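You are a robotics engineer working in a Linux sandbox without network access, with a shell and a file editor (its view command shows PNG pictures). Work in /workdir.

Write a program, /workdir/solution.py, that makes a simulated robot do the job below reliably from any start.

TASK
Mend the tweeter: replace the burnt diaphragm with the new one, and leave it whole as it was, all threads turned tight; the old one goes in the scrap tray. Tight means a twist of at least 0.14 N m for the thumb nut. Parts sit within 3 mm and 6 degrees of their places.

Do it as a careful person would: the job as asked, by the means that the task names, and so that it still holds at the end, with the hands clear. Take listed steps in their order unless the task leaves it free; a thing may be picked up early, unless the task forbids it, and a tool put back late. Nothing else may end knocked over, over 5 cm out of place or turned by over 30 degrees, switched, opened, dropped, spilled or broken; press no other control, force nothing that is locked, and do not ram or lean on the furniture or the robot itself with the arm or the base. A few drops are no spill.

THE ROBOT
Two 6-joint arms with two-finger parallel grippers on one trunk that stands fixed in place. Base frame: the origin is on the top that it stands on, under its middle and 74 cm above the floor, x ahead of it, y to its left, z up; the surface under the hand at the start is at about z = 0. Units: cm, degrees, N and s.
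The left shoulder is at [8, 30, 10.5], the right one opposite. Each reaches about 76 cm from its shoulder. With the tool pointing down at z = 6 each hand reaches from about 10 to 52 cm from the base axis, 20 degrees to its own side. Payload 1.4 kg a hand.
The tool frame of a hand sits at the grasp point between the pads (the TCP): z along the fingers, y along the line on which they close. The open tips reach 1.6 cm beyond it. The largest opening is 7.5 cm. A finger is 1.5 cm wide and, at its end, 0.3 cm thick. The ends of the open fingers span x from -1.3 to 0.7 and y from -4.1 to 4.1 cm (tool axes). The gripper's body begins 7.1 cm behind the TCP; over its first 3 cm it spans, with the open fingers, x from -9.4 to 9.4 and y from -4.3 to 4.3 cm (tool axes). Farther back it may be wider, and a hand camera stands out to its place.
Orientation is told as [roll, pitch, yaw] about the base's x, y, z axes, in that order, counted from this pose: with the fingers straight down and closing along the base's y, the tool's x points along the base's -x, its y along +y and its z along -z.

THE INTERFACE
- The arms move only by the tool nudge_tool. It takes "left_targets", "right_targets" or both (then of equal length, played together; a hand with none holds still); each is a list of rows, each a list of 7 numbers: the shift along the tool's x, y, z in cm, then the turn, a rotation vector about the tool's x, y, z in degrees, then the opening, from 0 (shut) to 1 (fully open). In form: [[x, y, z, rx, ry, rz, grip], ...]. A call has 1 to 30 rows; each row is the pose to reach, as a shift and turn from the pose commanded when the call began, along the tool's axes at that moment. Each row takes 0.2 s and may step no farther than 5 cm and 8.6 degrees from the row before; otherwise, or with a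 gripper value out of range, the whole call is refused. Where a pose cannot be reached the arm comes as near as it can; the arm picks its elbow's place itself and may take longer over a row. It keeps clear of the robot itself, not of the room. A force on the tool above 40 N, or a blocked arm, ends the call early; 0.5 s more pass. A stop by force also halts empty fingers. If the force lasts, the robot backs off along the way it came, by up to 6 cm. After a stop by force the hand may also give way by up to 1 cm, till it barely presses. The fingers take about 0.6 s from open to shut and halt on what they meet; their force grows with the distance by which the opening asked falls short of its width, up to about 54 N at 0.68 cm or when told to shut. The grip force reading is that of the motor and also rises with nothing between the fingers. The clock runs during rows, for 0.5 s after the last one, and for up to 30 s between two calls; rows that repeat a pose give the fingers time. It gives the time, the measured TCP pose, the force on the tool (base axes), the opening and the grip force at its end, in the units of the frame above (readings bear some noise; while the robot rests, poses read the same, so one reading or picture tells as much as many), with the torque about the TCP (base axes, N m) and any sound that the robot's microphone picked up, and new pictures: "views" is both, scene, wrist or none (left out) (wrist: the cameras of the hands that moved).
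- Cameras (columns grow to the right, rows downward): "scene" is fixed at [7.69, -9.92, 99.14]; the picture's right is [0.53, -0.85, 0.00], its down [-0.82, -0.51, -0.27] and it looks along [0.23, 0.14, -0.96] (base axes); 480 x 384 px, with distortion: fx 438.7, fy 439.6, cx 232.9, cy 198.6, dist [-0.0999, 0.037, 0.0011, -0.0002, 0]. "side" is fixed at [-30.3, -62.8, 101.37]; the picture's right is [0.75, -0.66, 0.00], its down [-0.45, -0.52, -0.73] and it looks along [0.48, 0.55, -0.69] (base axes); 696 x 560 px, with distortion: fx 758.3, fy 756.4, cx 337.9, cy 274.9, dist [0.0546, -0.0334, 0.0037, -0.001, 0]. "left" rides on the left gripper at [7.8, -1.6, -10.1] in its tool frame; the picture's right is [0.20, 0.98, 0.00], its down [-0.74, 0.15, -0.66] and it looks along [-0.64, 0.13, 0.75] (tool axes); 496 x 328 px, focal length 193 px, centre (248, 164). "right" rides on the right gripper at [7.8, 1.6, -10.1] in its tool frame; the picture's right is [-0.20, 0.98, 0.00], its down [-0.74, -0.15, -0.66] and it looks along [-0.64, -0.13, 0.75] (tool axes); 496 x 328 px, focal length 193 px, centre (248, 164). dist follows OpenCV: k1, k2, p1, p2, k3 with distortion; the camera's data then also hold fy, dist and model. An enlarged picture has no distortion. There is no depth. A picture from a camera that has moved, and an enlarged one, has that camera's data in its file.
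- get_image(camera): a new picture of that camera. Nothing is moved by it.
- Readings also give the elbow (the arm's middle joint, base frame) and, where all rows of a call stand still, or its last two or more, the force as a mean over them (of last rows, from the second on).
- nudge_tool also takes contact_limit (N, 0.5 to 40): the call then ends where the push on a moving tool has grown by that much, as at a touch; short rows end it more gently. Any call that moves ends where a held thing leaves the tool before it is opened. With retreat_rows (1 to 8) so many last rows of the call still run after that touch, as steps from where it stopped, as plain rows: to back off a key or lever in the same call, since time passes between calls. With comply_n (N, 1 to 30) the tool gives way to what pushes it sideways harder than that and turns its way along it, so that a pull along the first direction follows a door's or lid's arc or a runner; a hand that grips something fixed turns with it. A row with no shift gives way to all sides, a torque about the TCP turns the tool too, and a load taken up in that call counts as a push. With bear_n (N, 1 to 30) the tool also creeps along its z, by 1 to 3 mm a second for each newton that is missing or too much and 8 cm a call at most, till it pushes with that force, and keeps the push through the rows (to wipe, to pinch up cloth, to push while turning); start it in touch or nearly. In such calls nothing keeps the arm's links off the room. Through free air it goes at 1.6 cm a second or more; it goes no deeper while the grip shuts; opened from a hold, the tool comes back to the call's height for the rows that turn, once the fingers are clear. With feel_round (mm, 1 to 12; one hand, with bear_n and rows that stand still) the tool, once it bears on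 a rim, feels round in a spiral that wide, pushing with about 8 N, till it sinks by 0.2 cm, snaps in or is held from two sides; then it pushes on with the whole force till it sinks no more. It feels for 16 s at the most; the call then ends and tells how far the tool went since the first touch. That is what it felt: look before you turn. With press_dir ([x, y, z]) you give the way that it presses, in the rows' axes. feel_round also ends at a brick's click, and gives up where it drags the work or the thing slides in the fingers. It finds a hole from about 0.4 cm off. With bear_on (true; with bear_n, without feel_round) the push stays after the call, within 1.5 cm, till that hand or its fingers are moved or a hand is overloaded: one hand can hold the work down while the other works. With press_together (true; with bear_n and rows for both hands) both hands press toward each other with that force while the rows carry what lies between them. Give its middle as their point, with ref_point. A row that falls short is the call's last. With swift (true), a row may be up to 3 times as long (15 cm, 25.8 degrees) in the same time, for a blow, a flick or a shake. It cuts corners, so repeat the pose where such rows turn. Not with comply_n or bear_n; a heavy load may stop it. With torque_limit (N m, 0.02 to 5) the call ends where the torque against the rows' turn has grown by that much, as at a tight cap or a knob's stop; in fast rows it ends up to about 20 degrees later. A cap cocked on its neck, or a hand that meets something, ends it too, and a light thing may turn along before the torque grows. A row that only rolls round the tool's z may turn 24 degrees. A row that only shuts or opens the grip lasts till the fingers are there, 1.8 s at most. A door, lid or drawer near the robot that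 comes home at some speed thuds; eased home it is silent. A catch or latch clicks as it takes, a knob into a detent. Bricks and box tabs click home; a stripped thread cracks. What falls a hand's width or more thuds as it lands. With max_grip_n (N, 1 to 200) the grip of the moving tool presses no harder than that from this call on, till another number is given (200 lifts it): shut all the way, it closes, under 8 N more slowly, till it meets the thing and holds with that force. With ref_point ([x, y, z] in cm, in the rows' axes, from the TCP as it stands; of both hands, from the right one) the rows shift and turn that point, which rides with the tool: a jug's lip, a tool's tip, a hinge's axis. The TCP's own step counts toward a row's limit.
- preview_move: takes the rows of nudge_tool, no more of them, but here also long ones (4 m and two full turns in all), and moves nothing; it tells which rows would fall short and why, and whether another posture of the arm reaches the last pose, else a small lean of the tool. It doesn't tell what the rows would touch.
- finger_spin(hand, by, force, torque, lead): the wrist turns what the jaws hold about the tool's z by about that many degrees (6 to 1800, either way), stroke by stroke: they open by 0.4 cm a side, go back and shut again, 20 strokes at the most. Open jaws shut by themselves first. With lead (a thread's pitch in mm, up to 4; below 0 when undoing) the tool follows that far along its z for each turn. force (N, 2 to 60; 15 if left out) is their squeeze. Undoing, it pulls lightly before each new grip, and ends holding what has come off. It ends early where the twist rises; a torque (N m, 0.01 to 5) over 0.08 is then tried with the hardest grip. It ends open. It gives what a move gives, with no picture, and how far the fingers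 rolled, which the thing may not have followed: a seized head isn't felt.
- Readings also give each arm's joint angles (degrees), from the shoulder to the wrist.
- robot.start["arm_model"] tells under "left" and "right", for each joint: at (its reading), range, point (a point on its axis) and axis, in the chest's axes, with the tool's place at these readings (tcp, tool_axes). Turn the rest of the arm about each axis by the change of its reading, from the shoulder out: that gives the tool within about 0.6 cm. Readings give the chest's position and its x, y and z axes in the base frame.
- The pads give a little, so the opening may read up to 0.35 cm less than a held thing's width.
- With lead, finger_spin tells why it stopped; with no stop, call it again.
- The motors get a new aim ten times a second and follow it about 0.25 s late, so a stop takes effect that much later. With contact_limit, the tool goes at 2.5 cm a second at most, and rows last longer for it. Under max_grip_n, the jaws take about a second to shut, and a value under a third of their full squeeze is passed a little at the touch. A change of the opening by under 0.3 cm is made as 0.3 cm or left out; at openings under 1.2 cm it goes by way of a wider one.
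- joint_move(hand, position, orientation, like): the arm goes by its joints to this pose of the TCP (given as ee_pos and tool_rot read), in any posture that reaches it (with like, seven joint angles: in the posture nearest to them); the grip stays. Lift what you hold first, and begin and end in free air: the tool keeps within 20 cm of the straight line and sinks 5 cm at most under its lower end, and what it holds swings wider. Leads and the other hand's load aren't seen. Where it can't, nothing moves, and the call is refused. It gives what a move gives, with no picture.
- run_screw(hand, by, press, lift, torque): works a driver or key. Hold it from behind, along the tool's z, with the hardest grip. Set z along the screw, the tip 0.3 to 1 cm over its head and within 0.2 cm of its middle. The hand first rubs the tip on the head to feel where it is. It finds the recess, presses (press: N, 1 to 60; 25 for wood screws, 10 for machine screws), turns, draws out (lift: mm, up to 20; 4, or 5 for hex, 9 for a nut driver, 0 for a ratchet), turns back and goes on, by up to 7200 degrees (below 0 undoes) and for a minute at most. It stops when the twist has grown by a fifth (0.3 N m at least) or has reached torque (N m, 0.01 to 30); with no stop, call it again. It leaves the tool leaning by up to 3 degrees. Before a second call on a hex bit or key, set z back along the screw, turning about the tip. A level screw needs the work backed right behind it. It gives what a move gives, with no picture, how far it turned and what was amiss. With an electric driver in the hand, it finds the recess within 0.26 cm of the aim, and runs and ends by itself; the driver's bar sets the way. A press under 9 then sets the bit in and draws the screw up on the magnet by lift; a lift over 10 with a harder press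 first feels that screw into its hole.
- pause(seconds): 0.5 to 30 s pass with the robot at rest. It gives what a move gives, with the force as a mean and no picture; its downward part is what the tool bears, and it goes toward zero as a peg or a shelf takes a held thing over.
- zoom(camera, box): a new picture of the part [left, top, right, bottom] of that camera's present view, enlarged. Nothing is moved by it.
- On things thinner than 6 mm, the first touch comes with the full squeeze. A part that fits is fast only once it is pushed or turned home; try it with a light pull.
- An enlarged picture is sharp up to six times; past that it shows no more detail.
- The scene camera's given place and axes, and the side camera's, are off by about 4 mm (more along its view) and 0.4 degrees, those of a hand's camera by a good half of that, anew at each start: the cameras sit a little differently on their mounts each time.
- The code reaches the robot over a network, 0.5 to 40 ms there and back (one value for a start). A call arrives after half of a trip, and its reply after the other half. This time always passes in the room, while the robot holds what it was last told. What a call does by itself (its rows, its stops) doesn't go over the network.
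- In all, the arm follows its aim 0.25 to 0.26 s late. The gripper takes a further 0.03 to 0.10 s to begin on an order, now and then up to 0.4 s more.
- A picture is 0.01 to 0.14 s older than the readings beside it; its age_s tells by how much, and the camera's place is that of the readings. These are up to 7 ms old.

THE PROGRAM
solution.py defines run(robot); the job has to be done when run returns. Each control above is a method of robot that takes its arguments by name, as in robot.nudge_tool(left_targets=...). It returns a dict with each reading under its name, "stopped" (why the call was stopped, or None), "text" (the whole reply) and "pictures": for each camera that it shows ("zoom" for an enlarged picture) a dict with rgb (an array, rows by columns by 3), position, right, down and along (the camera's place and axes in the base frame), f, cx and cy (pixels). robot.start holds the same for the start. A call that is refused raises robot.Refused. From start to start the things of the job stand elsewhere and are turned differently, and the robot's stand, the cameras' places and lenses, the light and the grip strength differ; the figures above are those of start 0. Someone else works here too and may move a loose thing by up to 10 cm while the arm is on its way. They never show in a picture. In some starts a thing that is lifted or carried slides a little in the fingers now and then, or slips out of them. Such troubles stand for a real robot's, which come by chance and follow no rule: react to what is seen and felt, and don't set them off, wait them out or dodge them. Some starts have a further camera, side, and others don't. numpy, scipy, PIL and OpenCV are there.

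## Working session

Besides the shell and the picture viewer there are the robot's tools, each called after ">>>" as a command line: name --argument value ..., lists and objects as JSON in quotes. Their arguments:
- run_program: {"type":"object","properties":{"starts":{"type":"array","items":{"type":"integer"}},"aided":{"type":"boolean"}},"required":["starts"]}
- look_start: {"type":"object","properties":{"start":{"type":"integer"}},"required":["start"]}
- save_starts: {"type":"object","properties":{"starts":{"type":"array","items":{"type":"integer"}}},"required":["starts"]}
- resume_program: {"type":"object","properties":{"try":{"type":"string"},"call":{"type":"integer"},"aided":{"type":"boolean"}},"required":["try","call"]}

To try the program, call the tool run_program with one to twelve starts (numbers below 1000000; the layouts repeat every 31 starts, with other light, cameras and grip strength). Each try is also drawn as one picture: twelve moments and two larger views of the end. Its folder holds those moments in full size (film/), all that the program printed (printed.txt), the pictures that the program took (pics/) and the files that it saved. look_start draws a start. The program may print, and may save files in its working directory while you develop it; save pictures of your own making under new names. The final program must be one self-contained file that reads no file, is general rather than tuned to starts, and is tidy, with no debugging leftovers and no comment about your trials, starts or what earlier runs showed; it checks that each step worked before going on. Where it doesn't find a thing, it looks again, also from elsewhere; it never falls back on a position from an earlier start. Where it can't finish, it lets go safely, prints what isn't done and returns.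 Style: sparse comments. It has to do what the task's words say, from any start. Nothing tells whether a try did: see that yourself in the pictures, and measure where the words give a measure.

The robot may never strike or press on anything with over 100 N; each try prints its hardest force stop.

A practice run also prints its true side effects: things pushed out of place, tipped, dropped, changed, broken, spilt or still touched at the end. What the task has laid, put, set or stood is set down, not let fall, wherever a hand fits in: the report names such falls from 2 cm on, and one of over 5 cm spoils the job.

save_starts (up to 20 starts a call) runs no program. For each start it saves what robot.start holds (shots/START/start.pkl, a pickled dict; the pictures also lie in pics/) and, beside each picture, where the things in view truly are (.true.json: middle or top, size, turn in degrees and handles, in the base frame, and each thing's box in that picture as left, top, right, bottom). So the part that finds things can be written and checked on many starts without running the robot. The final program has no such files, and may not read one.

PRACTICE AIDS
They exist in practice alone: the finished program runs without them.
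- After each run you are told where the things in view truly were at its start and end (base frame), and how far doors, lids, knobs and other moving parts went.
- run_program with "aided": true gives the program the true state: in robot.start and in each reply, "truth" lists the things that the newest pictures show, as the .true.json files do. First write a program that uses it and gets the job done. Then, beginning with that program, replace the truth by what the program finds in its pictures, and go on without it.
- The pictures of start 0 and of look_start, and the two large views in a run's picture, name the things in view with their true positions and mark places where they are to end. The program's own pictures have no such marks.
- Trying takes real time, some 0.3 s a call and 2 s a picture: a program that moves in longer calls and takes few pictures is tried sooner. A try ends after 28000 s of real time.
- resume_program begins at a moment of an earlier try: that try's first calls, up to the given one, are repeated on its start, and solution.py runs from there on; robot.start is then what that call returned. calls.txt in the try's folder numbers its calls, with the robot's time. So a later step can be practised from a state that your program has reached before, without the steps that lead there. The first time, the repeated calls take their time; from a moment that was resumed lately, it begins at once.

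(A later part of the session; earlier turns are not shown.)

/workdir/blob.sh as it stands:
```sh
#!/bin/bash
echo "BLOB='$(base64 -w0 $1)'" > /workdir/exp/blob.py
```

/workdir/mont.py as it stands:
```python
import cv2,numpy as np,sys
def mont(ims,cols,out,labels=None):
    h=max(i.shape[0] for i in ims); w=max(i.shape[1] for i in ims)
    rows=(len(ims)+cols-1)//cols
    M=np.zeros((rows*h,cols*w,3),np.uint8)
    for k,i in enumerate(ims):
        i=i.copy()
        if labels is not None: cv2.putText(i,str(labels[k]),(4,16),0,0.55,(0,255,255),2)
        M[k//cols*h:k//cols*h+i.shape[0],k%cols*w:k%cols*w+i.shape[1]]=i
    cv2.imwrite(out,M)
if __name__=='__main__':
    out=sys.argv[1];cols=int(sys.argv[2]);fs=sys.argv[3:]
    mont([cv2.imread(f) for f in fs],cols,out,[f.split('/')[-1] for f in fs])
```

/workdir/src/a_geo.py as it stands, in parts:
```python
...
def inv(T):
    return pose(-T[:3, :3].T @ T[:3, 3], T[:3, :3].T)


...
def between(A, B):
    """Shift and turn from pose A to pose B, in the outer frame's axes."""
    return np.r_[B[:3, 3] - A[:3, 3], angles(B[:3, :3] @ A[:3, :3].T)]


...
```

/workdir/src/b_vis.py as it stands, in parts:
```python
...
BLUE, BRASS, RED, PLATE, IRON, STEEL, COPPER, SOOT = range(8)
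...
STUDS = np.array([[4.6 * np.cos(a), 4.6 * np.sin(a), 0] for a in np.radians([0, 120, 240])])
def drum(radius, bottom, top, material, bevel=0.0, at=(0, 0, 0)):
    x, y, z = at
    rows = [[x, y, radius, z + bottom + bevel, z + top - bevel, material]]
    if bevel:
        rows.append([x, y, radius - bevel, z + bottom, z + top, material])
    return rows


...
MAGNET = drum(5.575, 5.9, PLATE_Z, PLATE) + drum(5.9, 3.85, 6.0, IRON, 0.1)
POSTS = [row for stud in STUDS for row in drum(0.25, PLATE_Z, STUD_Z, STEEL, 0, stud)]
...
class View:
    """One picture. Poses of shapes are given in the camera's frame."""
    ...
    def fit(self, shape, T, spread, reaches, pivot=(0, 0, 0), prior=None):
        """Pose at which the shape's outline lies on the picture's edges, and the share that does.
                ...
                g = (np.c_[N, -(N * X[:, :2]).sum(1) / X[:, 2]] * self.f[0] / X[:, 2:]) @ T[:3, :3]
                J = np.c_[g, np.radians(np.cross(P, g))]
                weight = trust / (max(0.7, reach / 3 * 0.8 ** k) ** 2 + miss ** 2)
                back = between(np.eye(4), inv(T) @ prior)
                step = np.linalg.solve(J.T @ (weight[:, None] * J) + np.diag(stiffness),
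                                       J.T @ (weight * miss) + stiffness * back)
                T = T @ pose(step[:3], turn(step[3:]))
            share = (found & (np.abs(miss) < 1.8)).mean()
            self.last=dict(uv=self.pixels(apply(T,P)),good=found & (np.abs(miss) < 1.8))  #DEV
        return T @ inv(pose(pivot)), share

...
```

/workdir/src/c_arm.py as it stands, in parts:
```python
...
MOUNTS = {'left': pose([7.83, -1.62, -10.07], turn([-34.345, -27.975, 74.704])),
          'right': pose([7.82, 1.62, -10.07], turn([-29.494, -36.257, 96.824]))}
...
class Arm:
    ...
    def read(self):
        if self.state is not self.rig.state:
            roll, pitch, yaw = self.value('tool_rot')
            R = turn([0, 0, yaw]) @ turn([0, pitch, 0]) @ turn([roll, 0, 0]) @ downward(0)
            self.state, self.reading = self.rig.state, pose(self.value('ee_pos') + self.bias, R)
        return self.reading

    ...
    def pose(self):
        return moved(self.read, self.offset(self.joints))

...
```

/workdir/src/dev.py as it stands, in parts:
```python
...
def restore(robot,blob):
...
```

>>> run_program --starts '[0,4,6,10,15,16,24,27]' --aided true

```text
start 0: the program ran to its end; ended at 348 s after 178 calls; force stops 0; side effects: none; picture: runs/014_start0/film.png
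truly, at the start (base frame, cm): new diaphragm middle [25.0, 18.8, 2.1], turned -33.0 degrees; back cover middle [32.0, 2.5, 8.5], turned -90.0 degrees; thumb nut middle [28.9, -1.5, 9.6], turned -90.0 degrees; thumb nut middle [35.8, 2.5, 9.6], turned -90.0 degrees; thumb nut middle [28.9, 6.5, 9.6], turned -90.0 degrees; scrap tray top [35.2, -19.0, 1.5], turned -93.0 degrees; scrap tray middle [35.2, -19.0, 2.4], turned -93.0 degrees; tweeter magnet middle [31.2, 2.5, 5.6], turned -90.0 degrees; tweeter leaflet middle [57.8, 5.0, 13.3], turned -90.0 degrees; brown job board middle [30.7, 2.5, 1.0], turned -90.0 degrees
truly, at the end (base frame, cm): new diaphragm middle [25.0, 18.8, 2.1], turned -33.0 degrees; back cover middle [23.0, -6.0, 2.9], turned -108.0 degrees; thumb nut middle [32.3, 13.5, 1.8], turned -61.0 degrees; thumb nut middle [41.2, -4.4, 1.8], turned -138.0 degrees; thumb nut middle [21.3, 7.8, 1.8], turned 164.0 degrees; burnt diaphragm middle [31.2, 2.5, 7.1], turned -90.0 degrees; scrap tray top [35.2, -19.0, 1.5], turned -93.0 degrees; scrap tray middle [35.2, -19.0, 2.4], turned -93.0 degrees; tweeter magnet middle [31.2, 2.5, 5.6], turned -90.0 degrees; brown job board middle [30.7, 2.5, 1.0], turned -90.0 degrees; tweeter leaflet middle [57.8, 5.0, 13.3], turned -90.0 degrees

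start 4: the program ran to its end; ended at 350 s after 188 calls; force stops 0; side effects: none; picture: runs/014_start4/film.png
truly, at the start (base frame, cm): new diaphragm middle [34.2, 13.9, 2.1], turned -29.0 degrees; back cover middle [37.0, -7.5, 8.5], turned -90.0 degrees; thumb nut middle [33.9, -11.5, 9.6], turned -90.0 degrees; thumb nut middle [40.8, -7.5, 9.6], turned -90.0 degrees; thumb nut middle [33.9, -3.5, 9.6], turned -90.0 degrees; scrap tray top [40.2, -29.0, 1.5], turned -93.0 degrees; scrap tray middle [40.2, -29.0, 2.4], turned -93.0 degrees; tweeter magnet middle [36.2, -7.5, 5.6], turned -90.0 degrees; brown job board middle [35.7, -7.5, 1.0], turned -90.0 degrees; tweeter leaflet middle [62.1, -6.6, 13.3], turned -88.0 degrees
truly, at the end (base frame, cm): new diaphragm middle [34.2, 13.9, 2.1], turned -29.0 degrees; back cover middle [27.8, -16.0, 2.9], turned -93.0 degrees; thumb nut middle [25.1, -6.7, 1.8], turned -62.0 degrees; thumb nut middle [46.2, -13.8, 1.8], turned -81.0 degrees; thumb nut middle [27.3, -0.8, 1.8], turned -72.0 degrees; burnt diaphragm middle [36.2, -7.5, 7.1], turned -90.0 degrees; scrap tray top [40.2, -29.0, 1.5], turned -93.0 degrees; scrap tray middle [40.2, -29.0, 2.4], turned -93.0 degrees; tweeter magnet middle [36.2, -7.5, 5.6], turned -90.0 degrees; brown job board middle [35.7, -7.5, 1.0], turned -90.0 degrees; tweeter leaflet middle [62.1, -6.6, 13.3], turned -88.0 degrees

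start 6: the program ran to its end; ended at 335 s after 169 calls; force stops 0; side effects: none; picture: runs/014_start6/film.png
truly, at the start (base frame, cm): new diaphragm middle [30.4, 2.4, 2.1], turned 92.0 degrees; back cover middle [37.0, 12.5, 8.5], turned -90.0 degrees; thumb nut middle [33.9, 8.5, 9.6], turned -90.0 degrees; thumb nut middle [40.8, 12.5, 9.6], turned -90.0 degrees; thumb nut middle [33.9, 16.5, 9.6], turned -90.0 degrees; scrap tray top [40.2, -9.0, 1.5], turned -93.0 degrees; tweeter magnet middle [36.2, 12.5, 5.6], turned -90.0 degrees; brown job board middle [35.7, 12.5, 1.0], turned -90.0 degrees; scrap tray middle [40.2, -9.0, 2.4], turned -93.0 degrees; tweeter leaflet middle [62.3, 14.9, 13.3], turned -88.0 degrees
truly, at the end (base frame, cm): new diaphragm middle [30.4, 2.4, 2.1], turned 92.0 degrees; back cover middle [28.0, 21.2, 2.9], turned -83.0 degrees; thumb nut middle [25.0, 8.7, 1.8], turned -165.0 degrees; thumb nut middle [44.0, 20.5, 1.8], turned 162.0 degrees; thumb nut middle [37.1, 23.4, 1.8], turned -104.0 degrees; burnt diaphragm middle [36.2, 12.5, 7.1], turned -90.0 degrees; scrap tray top [40.2, -9.0, 1.5], turned -93.0 degrees; tweeter magnet middle [36.2, 12.5, 5.6], turned -90.0 degrees; scrap tray middle [40.2, -9.0, 2.4], turned -93.0 degrees; brown job board middle [35.7, 12.5, 1.0], turned -90.0 degrees; tweeter leaflet middle [62.3, 14.9, 13.3], turned -88.0 degrees

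start 10: the program ran to its end; ended at 330 s after 168 calls; force stops 0; side effects: none; picture: runs/014_start10/film.png
truly, at the start (base frame, cm): new diaphragm middle [33.4, 5.6, 2.1], turned -32.0 degrees; back cover middle [37.0, -7.5, 8.5], turned -90.0 degrees; thumb nut middle [33.9, -11.5, 9.6], turned -90.0 degrees; thumb nut middle [40.8, -7.5, 9.6], turned -90.0 degrees; thumb nut middle [33.9, -3.5, 9.6], turned -90.0 degrees; scrap tray top [37.1, -20.9, 1.5], turned 4.0 degrees; scrap tray middle [37.1, -20.9, 2.4], turned 4.0 degrees; tweeter magnet middle [36.2, -7.5, 5.6], turned -90.0 degrees; brown job board middle [35.7, -7.5, 1.0], turned -90.0 degrees; tweeter leaflet middle [61.4, -6.8, 13.3], turned -90.0 degrees
truly, at the end (base frame, cm): new diaphragm middle [33.4, 5.6, 2.1], turned -32.0 degrees; back cover middle [27.1, 12.1, 2.9], turned -62.0 degrees; thumb nut middle [25.4, -11.9, 1.8], turned -59.0 degrees; thumb nut middle [25.3, -5.8, 1.8], turned -60.0 degrees; thumb nut middle [27.3, -0.8, 1.8], turned -127.0 degrees; burnt diaphragm middle [36.2, -7.5, 7.1], turned -90.0 degrees; scrap tray top [37.1, -20.9, 1.5], turned 4.0 degrees; scrap tray middle [37.1, -20.9, 2.4], turned 4.0 degrees; tweeter magnet middle [36.2, -7.5, 5.6], turned -90.0 degrees; brown job board middle [35.7, -7.5, 1.0], turned -90.0 degrees; tweeter leaflet middle [61.4, -6.8, 13.3], turned -90.0 degrees

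start 15: the program ran to its end; ended at 330 s after 174 calls; force stops 0; side effects: none; picture: runs/014_start15/film.png
truly, at the start (base frame, cm): new diaphragm middle [24.3, 13.2, 2.1], turned 179.0 degrees; back cover middle [37.0, 7.5, 8.5], turned -90.0 degrees; thumb nut middle [33.9, 3.5, 9.6], turned -90.0 degrees; thumb nut middle [40.8, 7.5, 9.6], turned -90.0 degrees; thumb nut middle [33.9, 11.5, 9.6], turned -90.0 degrees; scrap tray top [40.2, -14.0, 1.5], turned -93.0 degrees; scrap tray middle [40.2, -14.0, 2.4], turned -93.0 degrees; tweeter magnet middle [36.2, 7.5, 5.6], turned -90.0 degrees; brown job board middle [35.7, 7.5, 1.0], turned -90.0 degrees; tweeter leaflet middle [61.3, 5.2, 13.3], turned -90.0 degrees
truly, at the end (base frame, cm): new diaphragm middle [24.3, 13.2, 2.1], turned 179.0 degrees; back cover middle [27.8, -1.1, 2.9], turned -110.0 degrees; thumb nut middle [28.2, -10.3, 1.8], turned 178.0 degrees; thumb nut middle [44.0, 15.6, 1.8], turned -154.0 degrees; thumb nut middle [31.0, 18.5, 1.8], turned -66.0 degrees; burnt diaphragm middle [36.2, 7.5, 7.1], turned -90.0 degrees; scrap tray top [40.2, -14.0, 1.5], turned -93.0 degrees; scrap tray middle [40.2, -14.0, 2.4], turned -93.0 degrees; tweeter magnet middle [36.2, 7.5, 5.6], turned -90.0 degrees; brown job board middle [35.7, 7.5, 1.0], turned -90.0 degrees; tweeter leaflet middle [61.3, 5.2, 13.3], turned -90.0 degrees

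start 16: the program ran to its end; ended at 326 s after 170 calls; force stops 0; side effects: none; picture: runs/014_start16/film.png
truly, at the start (base frame, cm): new diaphragm middle [39.8, 14.2, 2.2], turned 14.0 degrees; back cover middle [32.0, -7.5, 8.5], turned -90.0 degrees; thumb nut middle [28.9, -11.5, 9.6], turned -90.0 degrees; thumb nut middle [35.8, -7.5, 9.6], turned -90.0 degrees; thumb nut middle [28.9, -3.5, 9.6], turned -90.0 degrees; scrap tray top [35.2, -29.0, 1.5], turned -93.0 degrees; scrap tray middle [35.2, -29.0, 2.4], turned -93.0 degrees; tweeter magnet middle [31.2, -7.5, 5.6], turned -90.0 degrees; tweeter leaflet middle [56.5, -9.0, 13.3], turned -90.0 degrees; brown job board middle [30.7, -7.5, 1.0], turned -90.0 degrees
truly, at the end (base frame, cm): new diaphragm middle [39.9, 14.2, 2.2], turned 14.0 degrees; back cover middle [23.1, -16.1, 2.9], turned -90.0 degrees; thumb nut middle [20.5, -6.8, 1.8], turned -77.0 degrees; thumb nut middle [39.3, -15.6, 1.8], turned -96.0 degrees; thumb nut middle [22.5, -0.9, 1.8], turned -121.0 degrees; burnt diaphragm middle [31.2, -7.5, 7.1], turned -90.0 degrees; scrap tray top [35.2, -29.0, 1.5], turned -93.0 degrees; scrap tray middle [35.2, -29.0, 2.4], turned -93.0 degrees; tweeter magnet middle [31.2, -7.5, 5.6], turned -90.0 degrees; brown job board middle [30.7, -7.5, 1.0], turned -90.0 degrees; tweeter leaflet middle [56.5, -9.0, 13.3], turned -90.0 degrees

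start 24: the program ran to its end; ended at 339 s after 178 calls; force stops 0; side effects: none; picture: runs/014_start24/film.png
truly, at the start (base frame, cm): new diaphragm middle [45.7, 22.3, 2.1], turned 175.0 degrees; back cover middle [37.0, 7.5, 8.5], turned -90.0 degrees; thumb nut middle [33.9, 3.5, 9.6], turned -90.0 degrees; thumb nut middle [40.8, 7.5, 9.6], turned -90.0 degrees; thumb nut middle [33.9, 11.5, 9.6], turned -90.0 degrees; scrap tray top [40.2, -14.0, 1.5], turned -93.0 degrees; scrap tray middle [40.2, -14.0, 2.4], turned -93.0 degrees; tweeter magnet middle [36.2, 7.5, 5.6], turned -90.0 degrees; brown job board middle [35.7, 7.5, 1.0], turned -90.0 degrees; tweeter leaflet middle [61.7, 5.0, 13.3], turned -89.0 degrees
truly, at the end (base frame, cm): new diaphragm middle [45.7, 22.3, 2.1], turned 175.0 degrees; back cover middle [27.8, -1.0, 2.9], turned -109.0 degrees; thumb nut middle [25.1, 9.6, 1.8], turned 117.0 degrees; thumb nut middle [44.1, 15.5, 1.8], turned -108.0 degrees; thumb nut middle [31.0, 18.5, 1.8], turned -67.0 degrees; burnt diaphragm middle [36.2, 7.5, 7.1], turned -90.0 degrees; scrap tray top [40.2, -14.0, 1.5], turned -93.0 degrees; scrap tray middle [40.2, -14.0, 2.4], turned -93.0 degrees; tweeter magnet middle [36.2, 7.5, 5.6], turned -90.0 degrees; brown job board middle [35.7, 7.5, 1.0], turned -90.0 degrees; tweeter leaflet middle [61.7, 5.0, 13.3], turned -89.0 degrees

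start 27: the program ran to its end; ended at 334 s after 174 calls; force stops 0; side effects: none; picture: runs/014_start27/film.png
truly, at the start (base frame, cm): new diaphragm middle [40.3, 10.4, 2.2], turned -115.0 degrees; back cover middle [32.0, -7.5, 8.5], turned -90.0 degrees; thumb nut middle [28.9, -11.5, 9.6], turned -90.0 degrees; thumb nut middle [35.8, -7.5, 9.6], turned -90.0 degrees; thumb nut middle [28.9, -3.5, 9.6], turned -90.0 degrees; scrap tray top [35.2, -29.0, 1.5], turned -93.0 degrees; scrap tray middle [35.2, -29.0, 2.4], turned -93.0 degrees; tweeter magnet middle [31.2, -7.5, 5.6], turned -90.0 degrees; brown job board middle [30.7, -7.5, 1.0], turned -90.0 degrees; tweeter leaflet middle [57.9, -7.5, 13.3], turned -90.0 degrees
truly, at the end (base frame, cm): new diaphragm middle [40.3, 10.4, 2.2], turned -115.0 degrees; back cover middle [23.0, -16.1, 2.9], turned -91.0 degrees; thumb nut middle [38.3, -16.6, 1.8], turned -112.0 degrees; thumb nut middle [41.3, -0.7, 1.8], turned -60.0 degrees; thumb nut middle [22.3, -0.8, 1.8], turned -121.0 degrees; burnt diaphragm middle [31.2, -7.5, 7.1], turned -90.0 degrees; scrap tray top [35.2, -29.0, 1.5], turned -93.0 degrees; scrap tray middle [35.2, -29.0, 2.4], turned -93.0 degrees; tweeter magnet middle [31.2, -7.5, 5.6], turned -90.0 degrees; brown job board middle [30.7, -7.5, 1.0], turned -90.0 degrees; tweeter leaflet middle [57.9, -7.5, 13.3], turned -90.0 degrees
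```

```bash
cd /workdir; for d in runs/014_*; do echo $d $(ls -la --time-style=full-iso $d/s001*.jpg $d/log.txt | awk '{print $7}' | cut -c1-8); grep -E '\] (R (range|down|coverspot|check))' $d/log.txt | cut -d' ' -f4- | cut -c1-32 | tr '\n' '|'; echo; done
```

```text
runs/014_start0 14:51:15 14:42:16
coverspot [21.91 -5.73  5.24]|range 10 -112.00 112.00|down [-0.11  0.02  0.27 -0.16 -0|range 4 -112.00 112.00|down [-0.01 -0.01 -0.01 -0.14  0|range 10 -112.00 77.00|down [-0.12 -0.   -0.04  0.12  0|checkpoint nutsoff 143|down [-0.01 -0.07  0.23 -0.09  0|checkpoint open 178|
runs/014_start10 14:50:42 14:42:15
coverspot [26.03 11.68  5.24]|range 10 -112.00 112.00|down [ 0.04 -0.1   0.2  -0.05  0|range 10 -112.00 112.00|down [-0.03 -0.1   0.09  0.04  0|range 7 -112.00 105.00|down [ 0.02 -0.01  0.17 -0.08 -0|checkpoint nutsoff 132|down [ 0.06  0.03  0.59  0.02 -0|checkpoint open 168|
runs/014_start15 14:51:15 14:42:18
coverspot [26.98 -0.66  5.24]|range 10 -112.00 112.00|down [-0.07 -0.01  0.2  -0.11  0|range 10 -112.00 105.00|down [-0.05  0.02  0.22 -0.4  -0|range 10 -91.00 77.00|down [-0.16 -0.01 -0.02  0.01  0|checkpoint nutsoff 141|down [0.02 0.04 0.33 0.   0.22 0|checkpoint open 174|
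runs/014_start16 14:50:40 14:42:43
coverspot [ 21.91 -16.22   5.24]|range 10 -112.00 112.00|down [-0.03 -0.06  0.33 -0.07  0|range 10 -112.00 112.00|down [ 0.02 -0.02  0.19 -0.13 -0|range 10 -112.00 112.00|down [-0.03 -0.07 -0.07 -0.24  0|checkpoint nutsoff 133|down [-0.02  0.01  0.28  0.    0|checkpoint open 170|
runs/014_start24 14:51:33 14:42:35
coverspot [26.98 -0.66  5.24]|range 10 -112.00 112.00|down [-0.16 -0.03  0.19  0.01 -0|range 10 -112.00 105.00|down [-0.06  0.02  0.32 -0.16  0|range 10 -84.00 77.00|down [-0.06  0.05 -0.1  -0.04  0|checkpoint nutsoff 142|down [-0.05  0.08  0.07 -0.11  0|checkpoint open 178|
runs/014_start27 14:51:02 14:42:40
coverspot [ 21.91 -16.22   5.24]|range 10 -112.00 112.00|down [ 0.02 -0.06  0.15 -0.17  0|range 10 -112.00 112.00|down [-0.05 -0.19  0.14 -0.04  0|range 10 -112.00 112.00|down [-0.09  0.05  0.05  0.14 -0|checkpoint nutsoff 134|down [ 0.   -0.11  0.37 -0.08  0|checkpoint open 174|
runs/014_start4 14:51:26 14:42:39
coverspot [ 26.88 -16.19   5.24]|range 10 -112.00 112.00|down [-0.11 -0.02  0.12  0.11  0|range 4 -112.00 112.00|down [ 0.04 -0.09  0.01  0.13 -0|range 16 -77.00 70.00|down [-0.03  0.01 -0.14 -0.32  0|checkpoint nutsoff 152|down [-0.05  0.01  0.23 -0.33  0|checkpoint open 188|
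runs/014_start6 14:51:18 14:42:17
coverspot [26.85 21.17  5.24]|range 10 -112.00 112.00|down [ 0.02 -0.04  0.19  0.11  0|range 10 -112.00 112.00|down [-0.03  0.04  0.32 -0.29 -0|range 10 -112.00 105.00|down [-0.01  0.03 -0.03 -0.14 -0|checkpoint nutsoff 132|down [-0.06  0.03  0.27  0.12  0|checkpoint open 169|
```

```bash
cd /workdir
ls runs/014_start0/*open*.jpg; python3 mont.py v/m.png 4 runs/014_start0/*open*.jpg runs/014_start{4,6,10,15,16,24,27}/s022_open.jpg
```

```text
runs/014_start0/s022_open.jpg
runs/014_start0/s023_open.jpg
runs/014_start0/s024_open.jpg
runs/014_start0/s025_openscene.jpg
runs/014_start0/s026_openside.jpg
```

View /workdir/v/m.png

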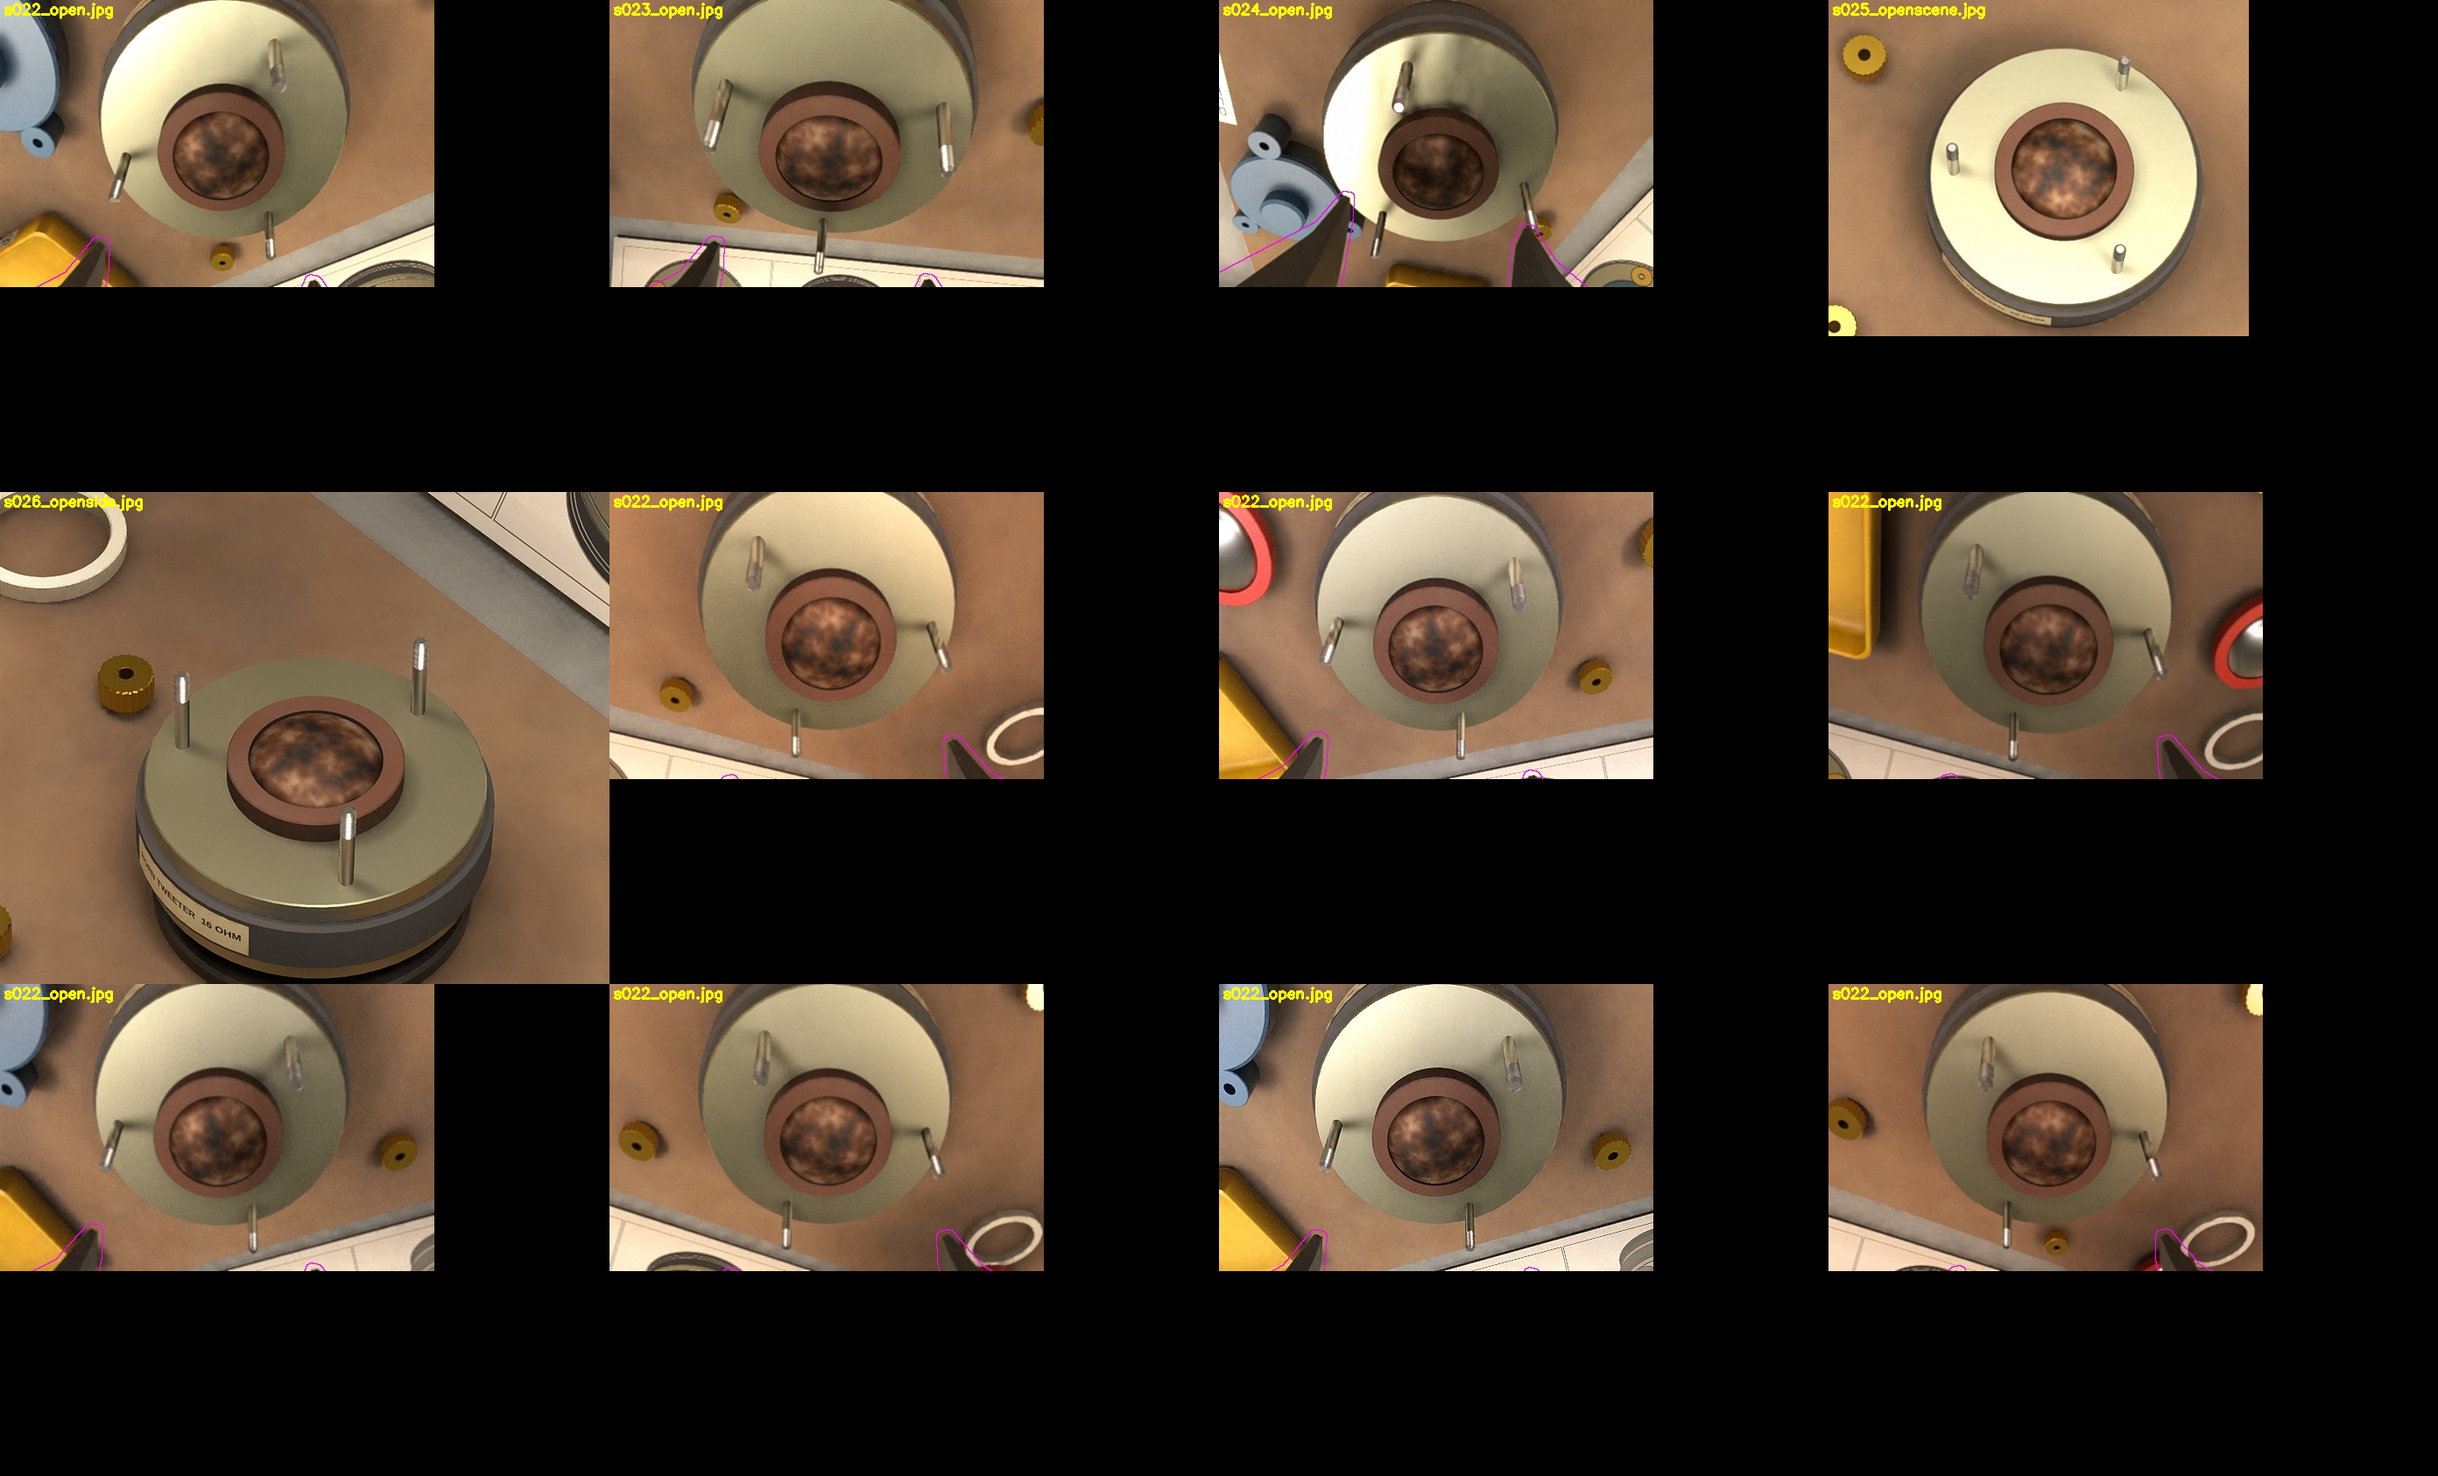

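```bash
cd /workdir && cat > off.py <<'E'
import glob,sys
exec(open('src/a_geo.py').read()+open('src/dev.py').read()+open('src/b_vis.py').read()+open('src/c_arm.py').read()+open('src/d_move.py').read())
def load(fn):
    d,data=pickle.load(open(fn,'rb')); v=View.__new__(View); v.__dict__.update(d); v.last=None
    v.image=cv2.GaussianBlur(v.rgb.astype(np.float32),(0,0),0.9); return v,data
def draw(v):
    im=v.rgb[:,:,::-1].copy(); im[(cv2.morphologyEx(v.hidden,cv2.MORPH_GRADIENT,np.ones((2,2)))>0)]=(255,0,255)
    L=v.last
    if L:
        for p,g in zip(L['uv'],L['good']): cv2.circle(im,tuple(int(x) for x in np.clip(p,-1e4,1e4)*16),14,(0,255,0) if g else (0,0,255),-1,cv2.LINE_AA,4)
    return im
def sheet(ims,cols=3,fn='v/m.png',scale=1):
    h,w=ims[0].shape[:2]; ims=[cv2.resize(i,(int(w*scale),int(h*scale)),interpolation=cv2.INTER_AREA) for i in ims]
    while len(ims)%cols: ims.append(ims[0]*0)
    cv2.imwrite(fn,np.vstack([np.hstack(ims[i:i+cols]) for i in range(0,len(ims),cols)]))
E
cat > t.py <<'E'
exec(open('off.py').read())
shape=MAGNET+POSTS+drum(2.8,6.7,7.5,RED,.04)+drum(1.2,7.5,8.0,SOOT)[:0]
ims=[]
for fn in sorted(glob.glob('runs/014_*/s02[234]_open.pkl')):
    v,(W,)=load(fn); T0=inv(v.pose)@W
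    T,q=v.fit(shape,T0,[2,2,2,6,6,6],(10,7,4,3),(0,0,7))
    true=W@inv(T); tcp=inv(MOUNTS['left'])
    print(fn[9:22],'%.2f'%q,between(W@pose([0,0,7]),v.pose@T@pose([0,0,7]))); ims.append(draw(v))
sheet(ims[:6])
E
python3 t.py
```

```text
start0/s022_o 0.52 [ 0.03  0.08  0.19 -3.87 -2.93 -0.43]
start0/s023_o 0.49 [-0.09 -0.04  0.35  0.27 -3.29  0.27]
start0/s024_o 0.65 [-0.04  0.15  0.18 -2.98 -0.13 -0.25]
start10/s022_ 0.35 [-0.23 -0.15  0.71  0.07 -0.62 -0.98]
start10/s023_ 0.44 [-0.04 -0.34  0.53  0.83 -0.17  0.02]
start10/s024_ 0.46 [-0.17  0.1   0.3  -0.43 -3.26  0.32]
start15/s022_ 0.42 [-0.08  0.08  0.31 -4.36 -2.84  0.72]
start15/s023_ 0.48 [-0.26 -0.12  0.51 -0.02 -1.27  0.11]
start15/s024_ 0.55 [-0.01  0.17  0.23 -2.92 -2.   -0.2 ]
start16/s022_ 0.47 [-0.08 -0.02  0.3   1.77 -3.83 -1.12]
start16/s023_ 0.45 [-0.   -0.21  0.39  1.76  0.17 -0.1 ]
start16/s024_ 0.49 [-0.15  0.06  0.22 -0.19 -3.34  0.07]
start24/s022_ 0.48 [-0.04  0.02  0.15 -3.26 -5.1   0.32]
start24/s023_ 0.52 [-0.12 -0.07  0.29  0.51 -3.25  0.23]
start24/s024_ 0.58 [-0.01  0.17  0.26 -3.02 -1.73  0.29]
start27/s022_ 0.50 [-0.14  0.1   0.27  1.12 -4.57 -0.4 ]
start27/s023_ 0.55 [ 0.   -0.12  0.19  3.2  -0.55 -0.01]
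start27/s024_ 0.53 [-0.13  0.01  0.23 -0.4  -3.52  0.33]
start4/s022_o 0.44 [-0.27 -0.02  0.43  3.5  -0.35 -0.69]
start4/s023_o 0.44 [-0.09 -0.37  0.53  0.7  -0.17  0.11]
start4/s024_o 0.48 [-0.12  0.03  0.28 -0.58 -3.22  0.21]
start6/s022_o 0.39 [-0.17  0.    0.45  0.01 -3.14  2.65]
start6/s023_o 0.51 [-0.05 -0.09  0.25  0.69 -3.8   0.33]
start6/s024_o 0.56 [-0.01  0.15  0.23 -3.07 -2.76  0.36]
```

View /workdir/v/m.png

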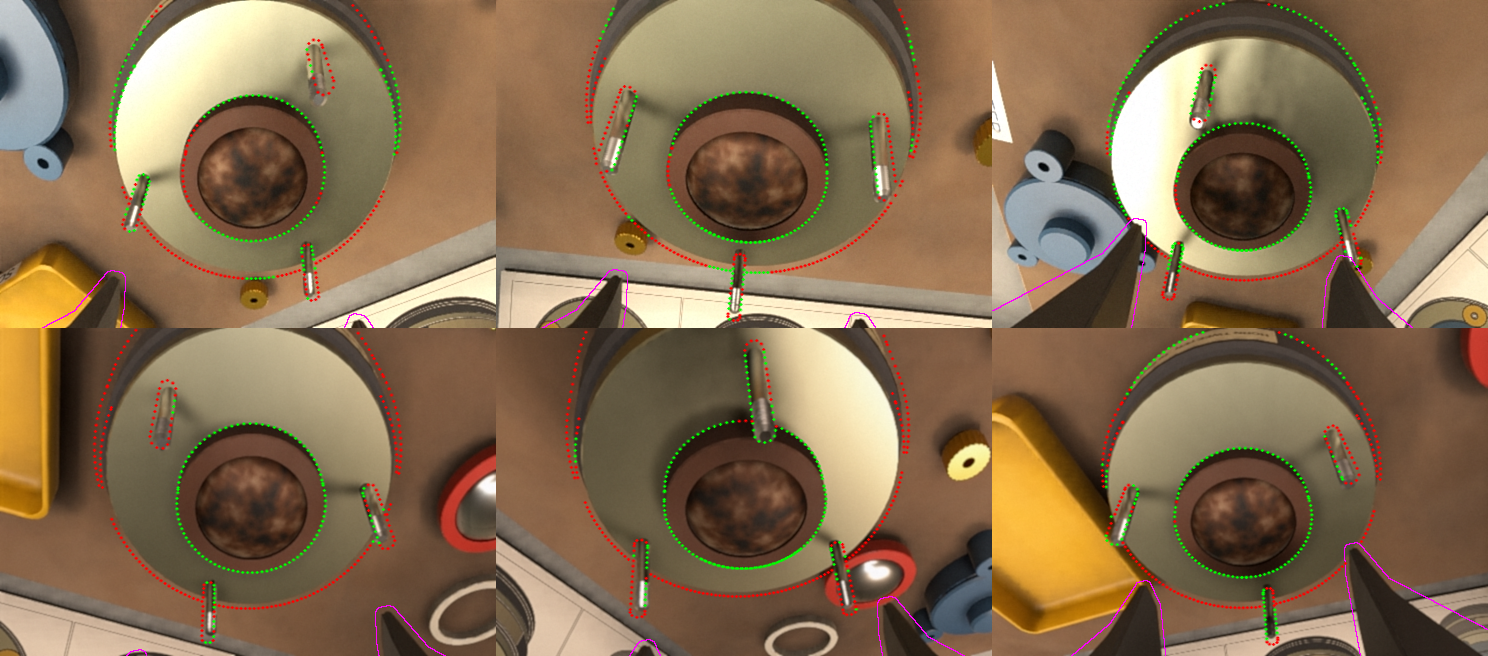

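```bash
cd /workdir && sed -i "s/self.last=dict(uv=self.pixels(apply(T,P)),good=found & (np.abs(miss) < 1.8))/self.last=dict(uv=self.pixels(apply(T,P)),good=found \& (np.abs(miss) < 1.8),miss=miss,found=found,own=own,P=P)/" src/b_vis.py && cat > t.py <<'E'
exec(open('off.py').read())
V=[load(fn) for fn in sorted(glob.glob('runs/014_*/s02[234]_open.pkl'))]
def mk(p):
    rr,top,rp,rs,rf,zf,bev=p
    return drum(rp,6.68,6.7,PLATE)+drum(5.62,5.9,6.6,IRON)+drum(rf,zf,6.0,IRON,.1)+[r for s in STUDS for r in drum(rs,6.7,10,STEEL,0,s)]+drum(rr,6.6,top,RED,bev)
def cost(p,show=False):
    c=[];ims=[];D=[]
    for v,(W,) in V[::1 if show else 2]:
        T,q=v.fit(mk(p),inv(v.pose)@W,[.3,.3,.3,1,1,1],(10,6,3),(0,0,7)); L=v.last
        c.append(np.where(L['found'],np.minimum(np.abs(L['miss']),2)**2,4).mean()); D.append(np.r_[q,between(W@pose([0,0,7]),v.pose@T@pose([0,0,7]))]); ims.append(draw(v))
    if show: sheet(ims[:6]); print(np.mean(D,0),np.std(D,0))
    return np.mean(c)
p=np.array([2.8,7.7,5.575,.22,5.9,3.85,.03]); st=np.array([.04,.1,.04,.03,.04,.15,.03]); b=cost(p)
for it in range(4):
    for i in range(len(p)):
        for sg in (1,-1):
            while True:
                q=p.copy(); q[i]+=sg*st[i]; 
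                if q[6]<0: break
                c=cost(q)
                if c<b: b,p=c,q
                else: break
    print(np.round(p,3).tolist(),b); st*=.6
cost(p,True)
E
time python3 t.py
```

```text
[2.84, 7.7, 5.575, 0.22, 5.9, 4.0, 0.03] 1.0279317446567207
[2.864, 7.64, 5.575, 0.22, 5.876, 3.91, 0.012] 0.9287689149687539
[2.878, 7.604, 5.561, 0.22, 5.876, 3.964, 0.001] 0.8453041188743172
[2.878, 7.582, 5.561, 0.22, 5.876, 3.996, 0.001] 0.8332057338187694
[0.82 0.02 0.   0.07 0.09 0.09 0.01] [0.04 0.04 0.06 0.03 0.21 0.18 0.19]
real	0m18.218s
user	0m17.997s
sys	0m0.155s
```

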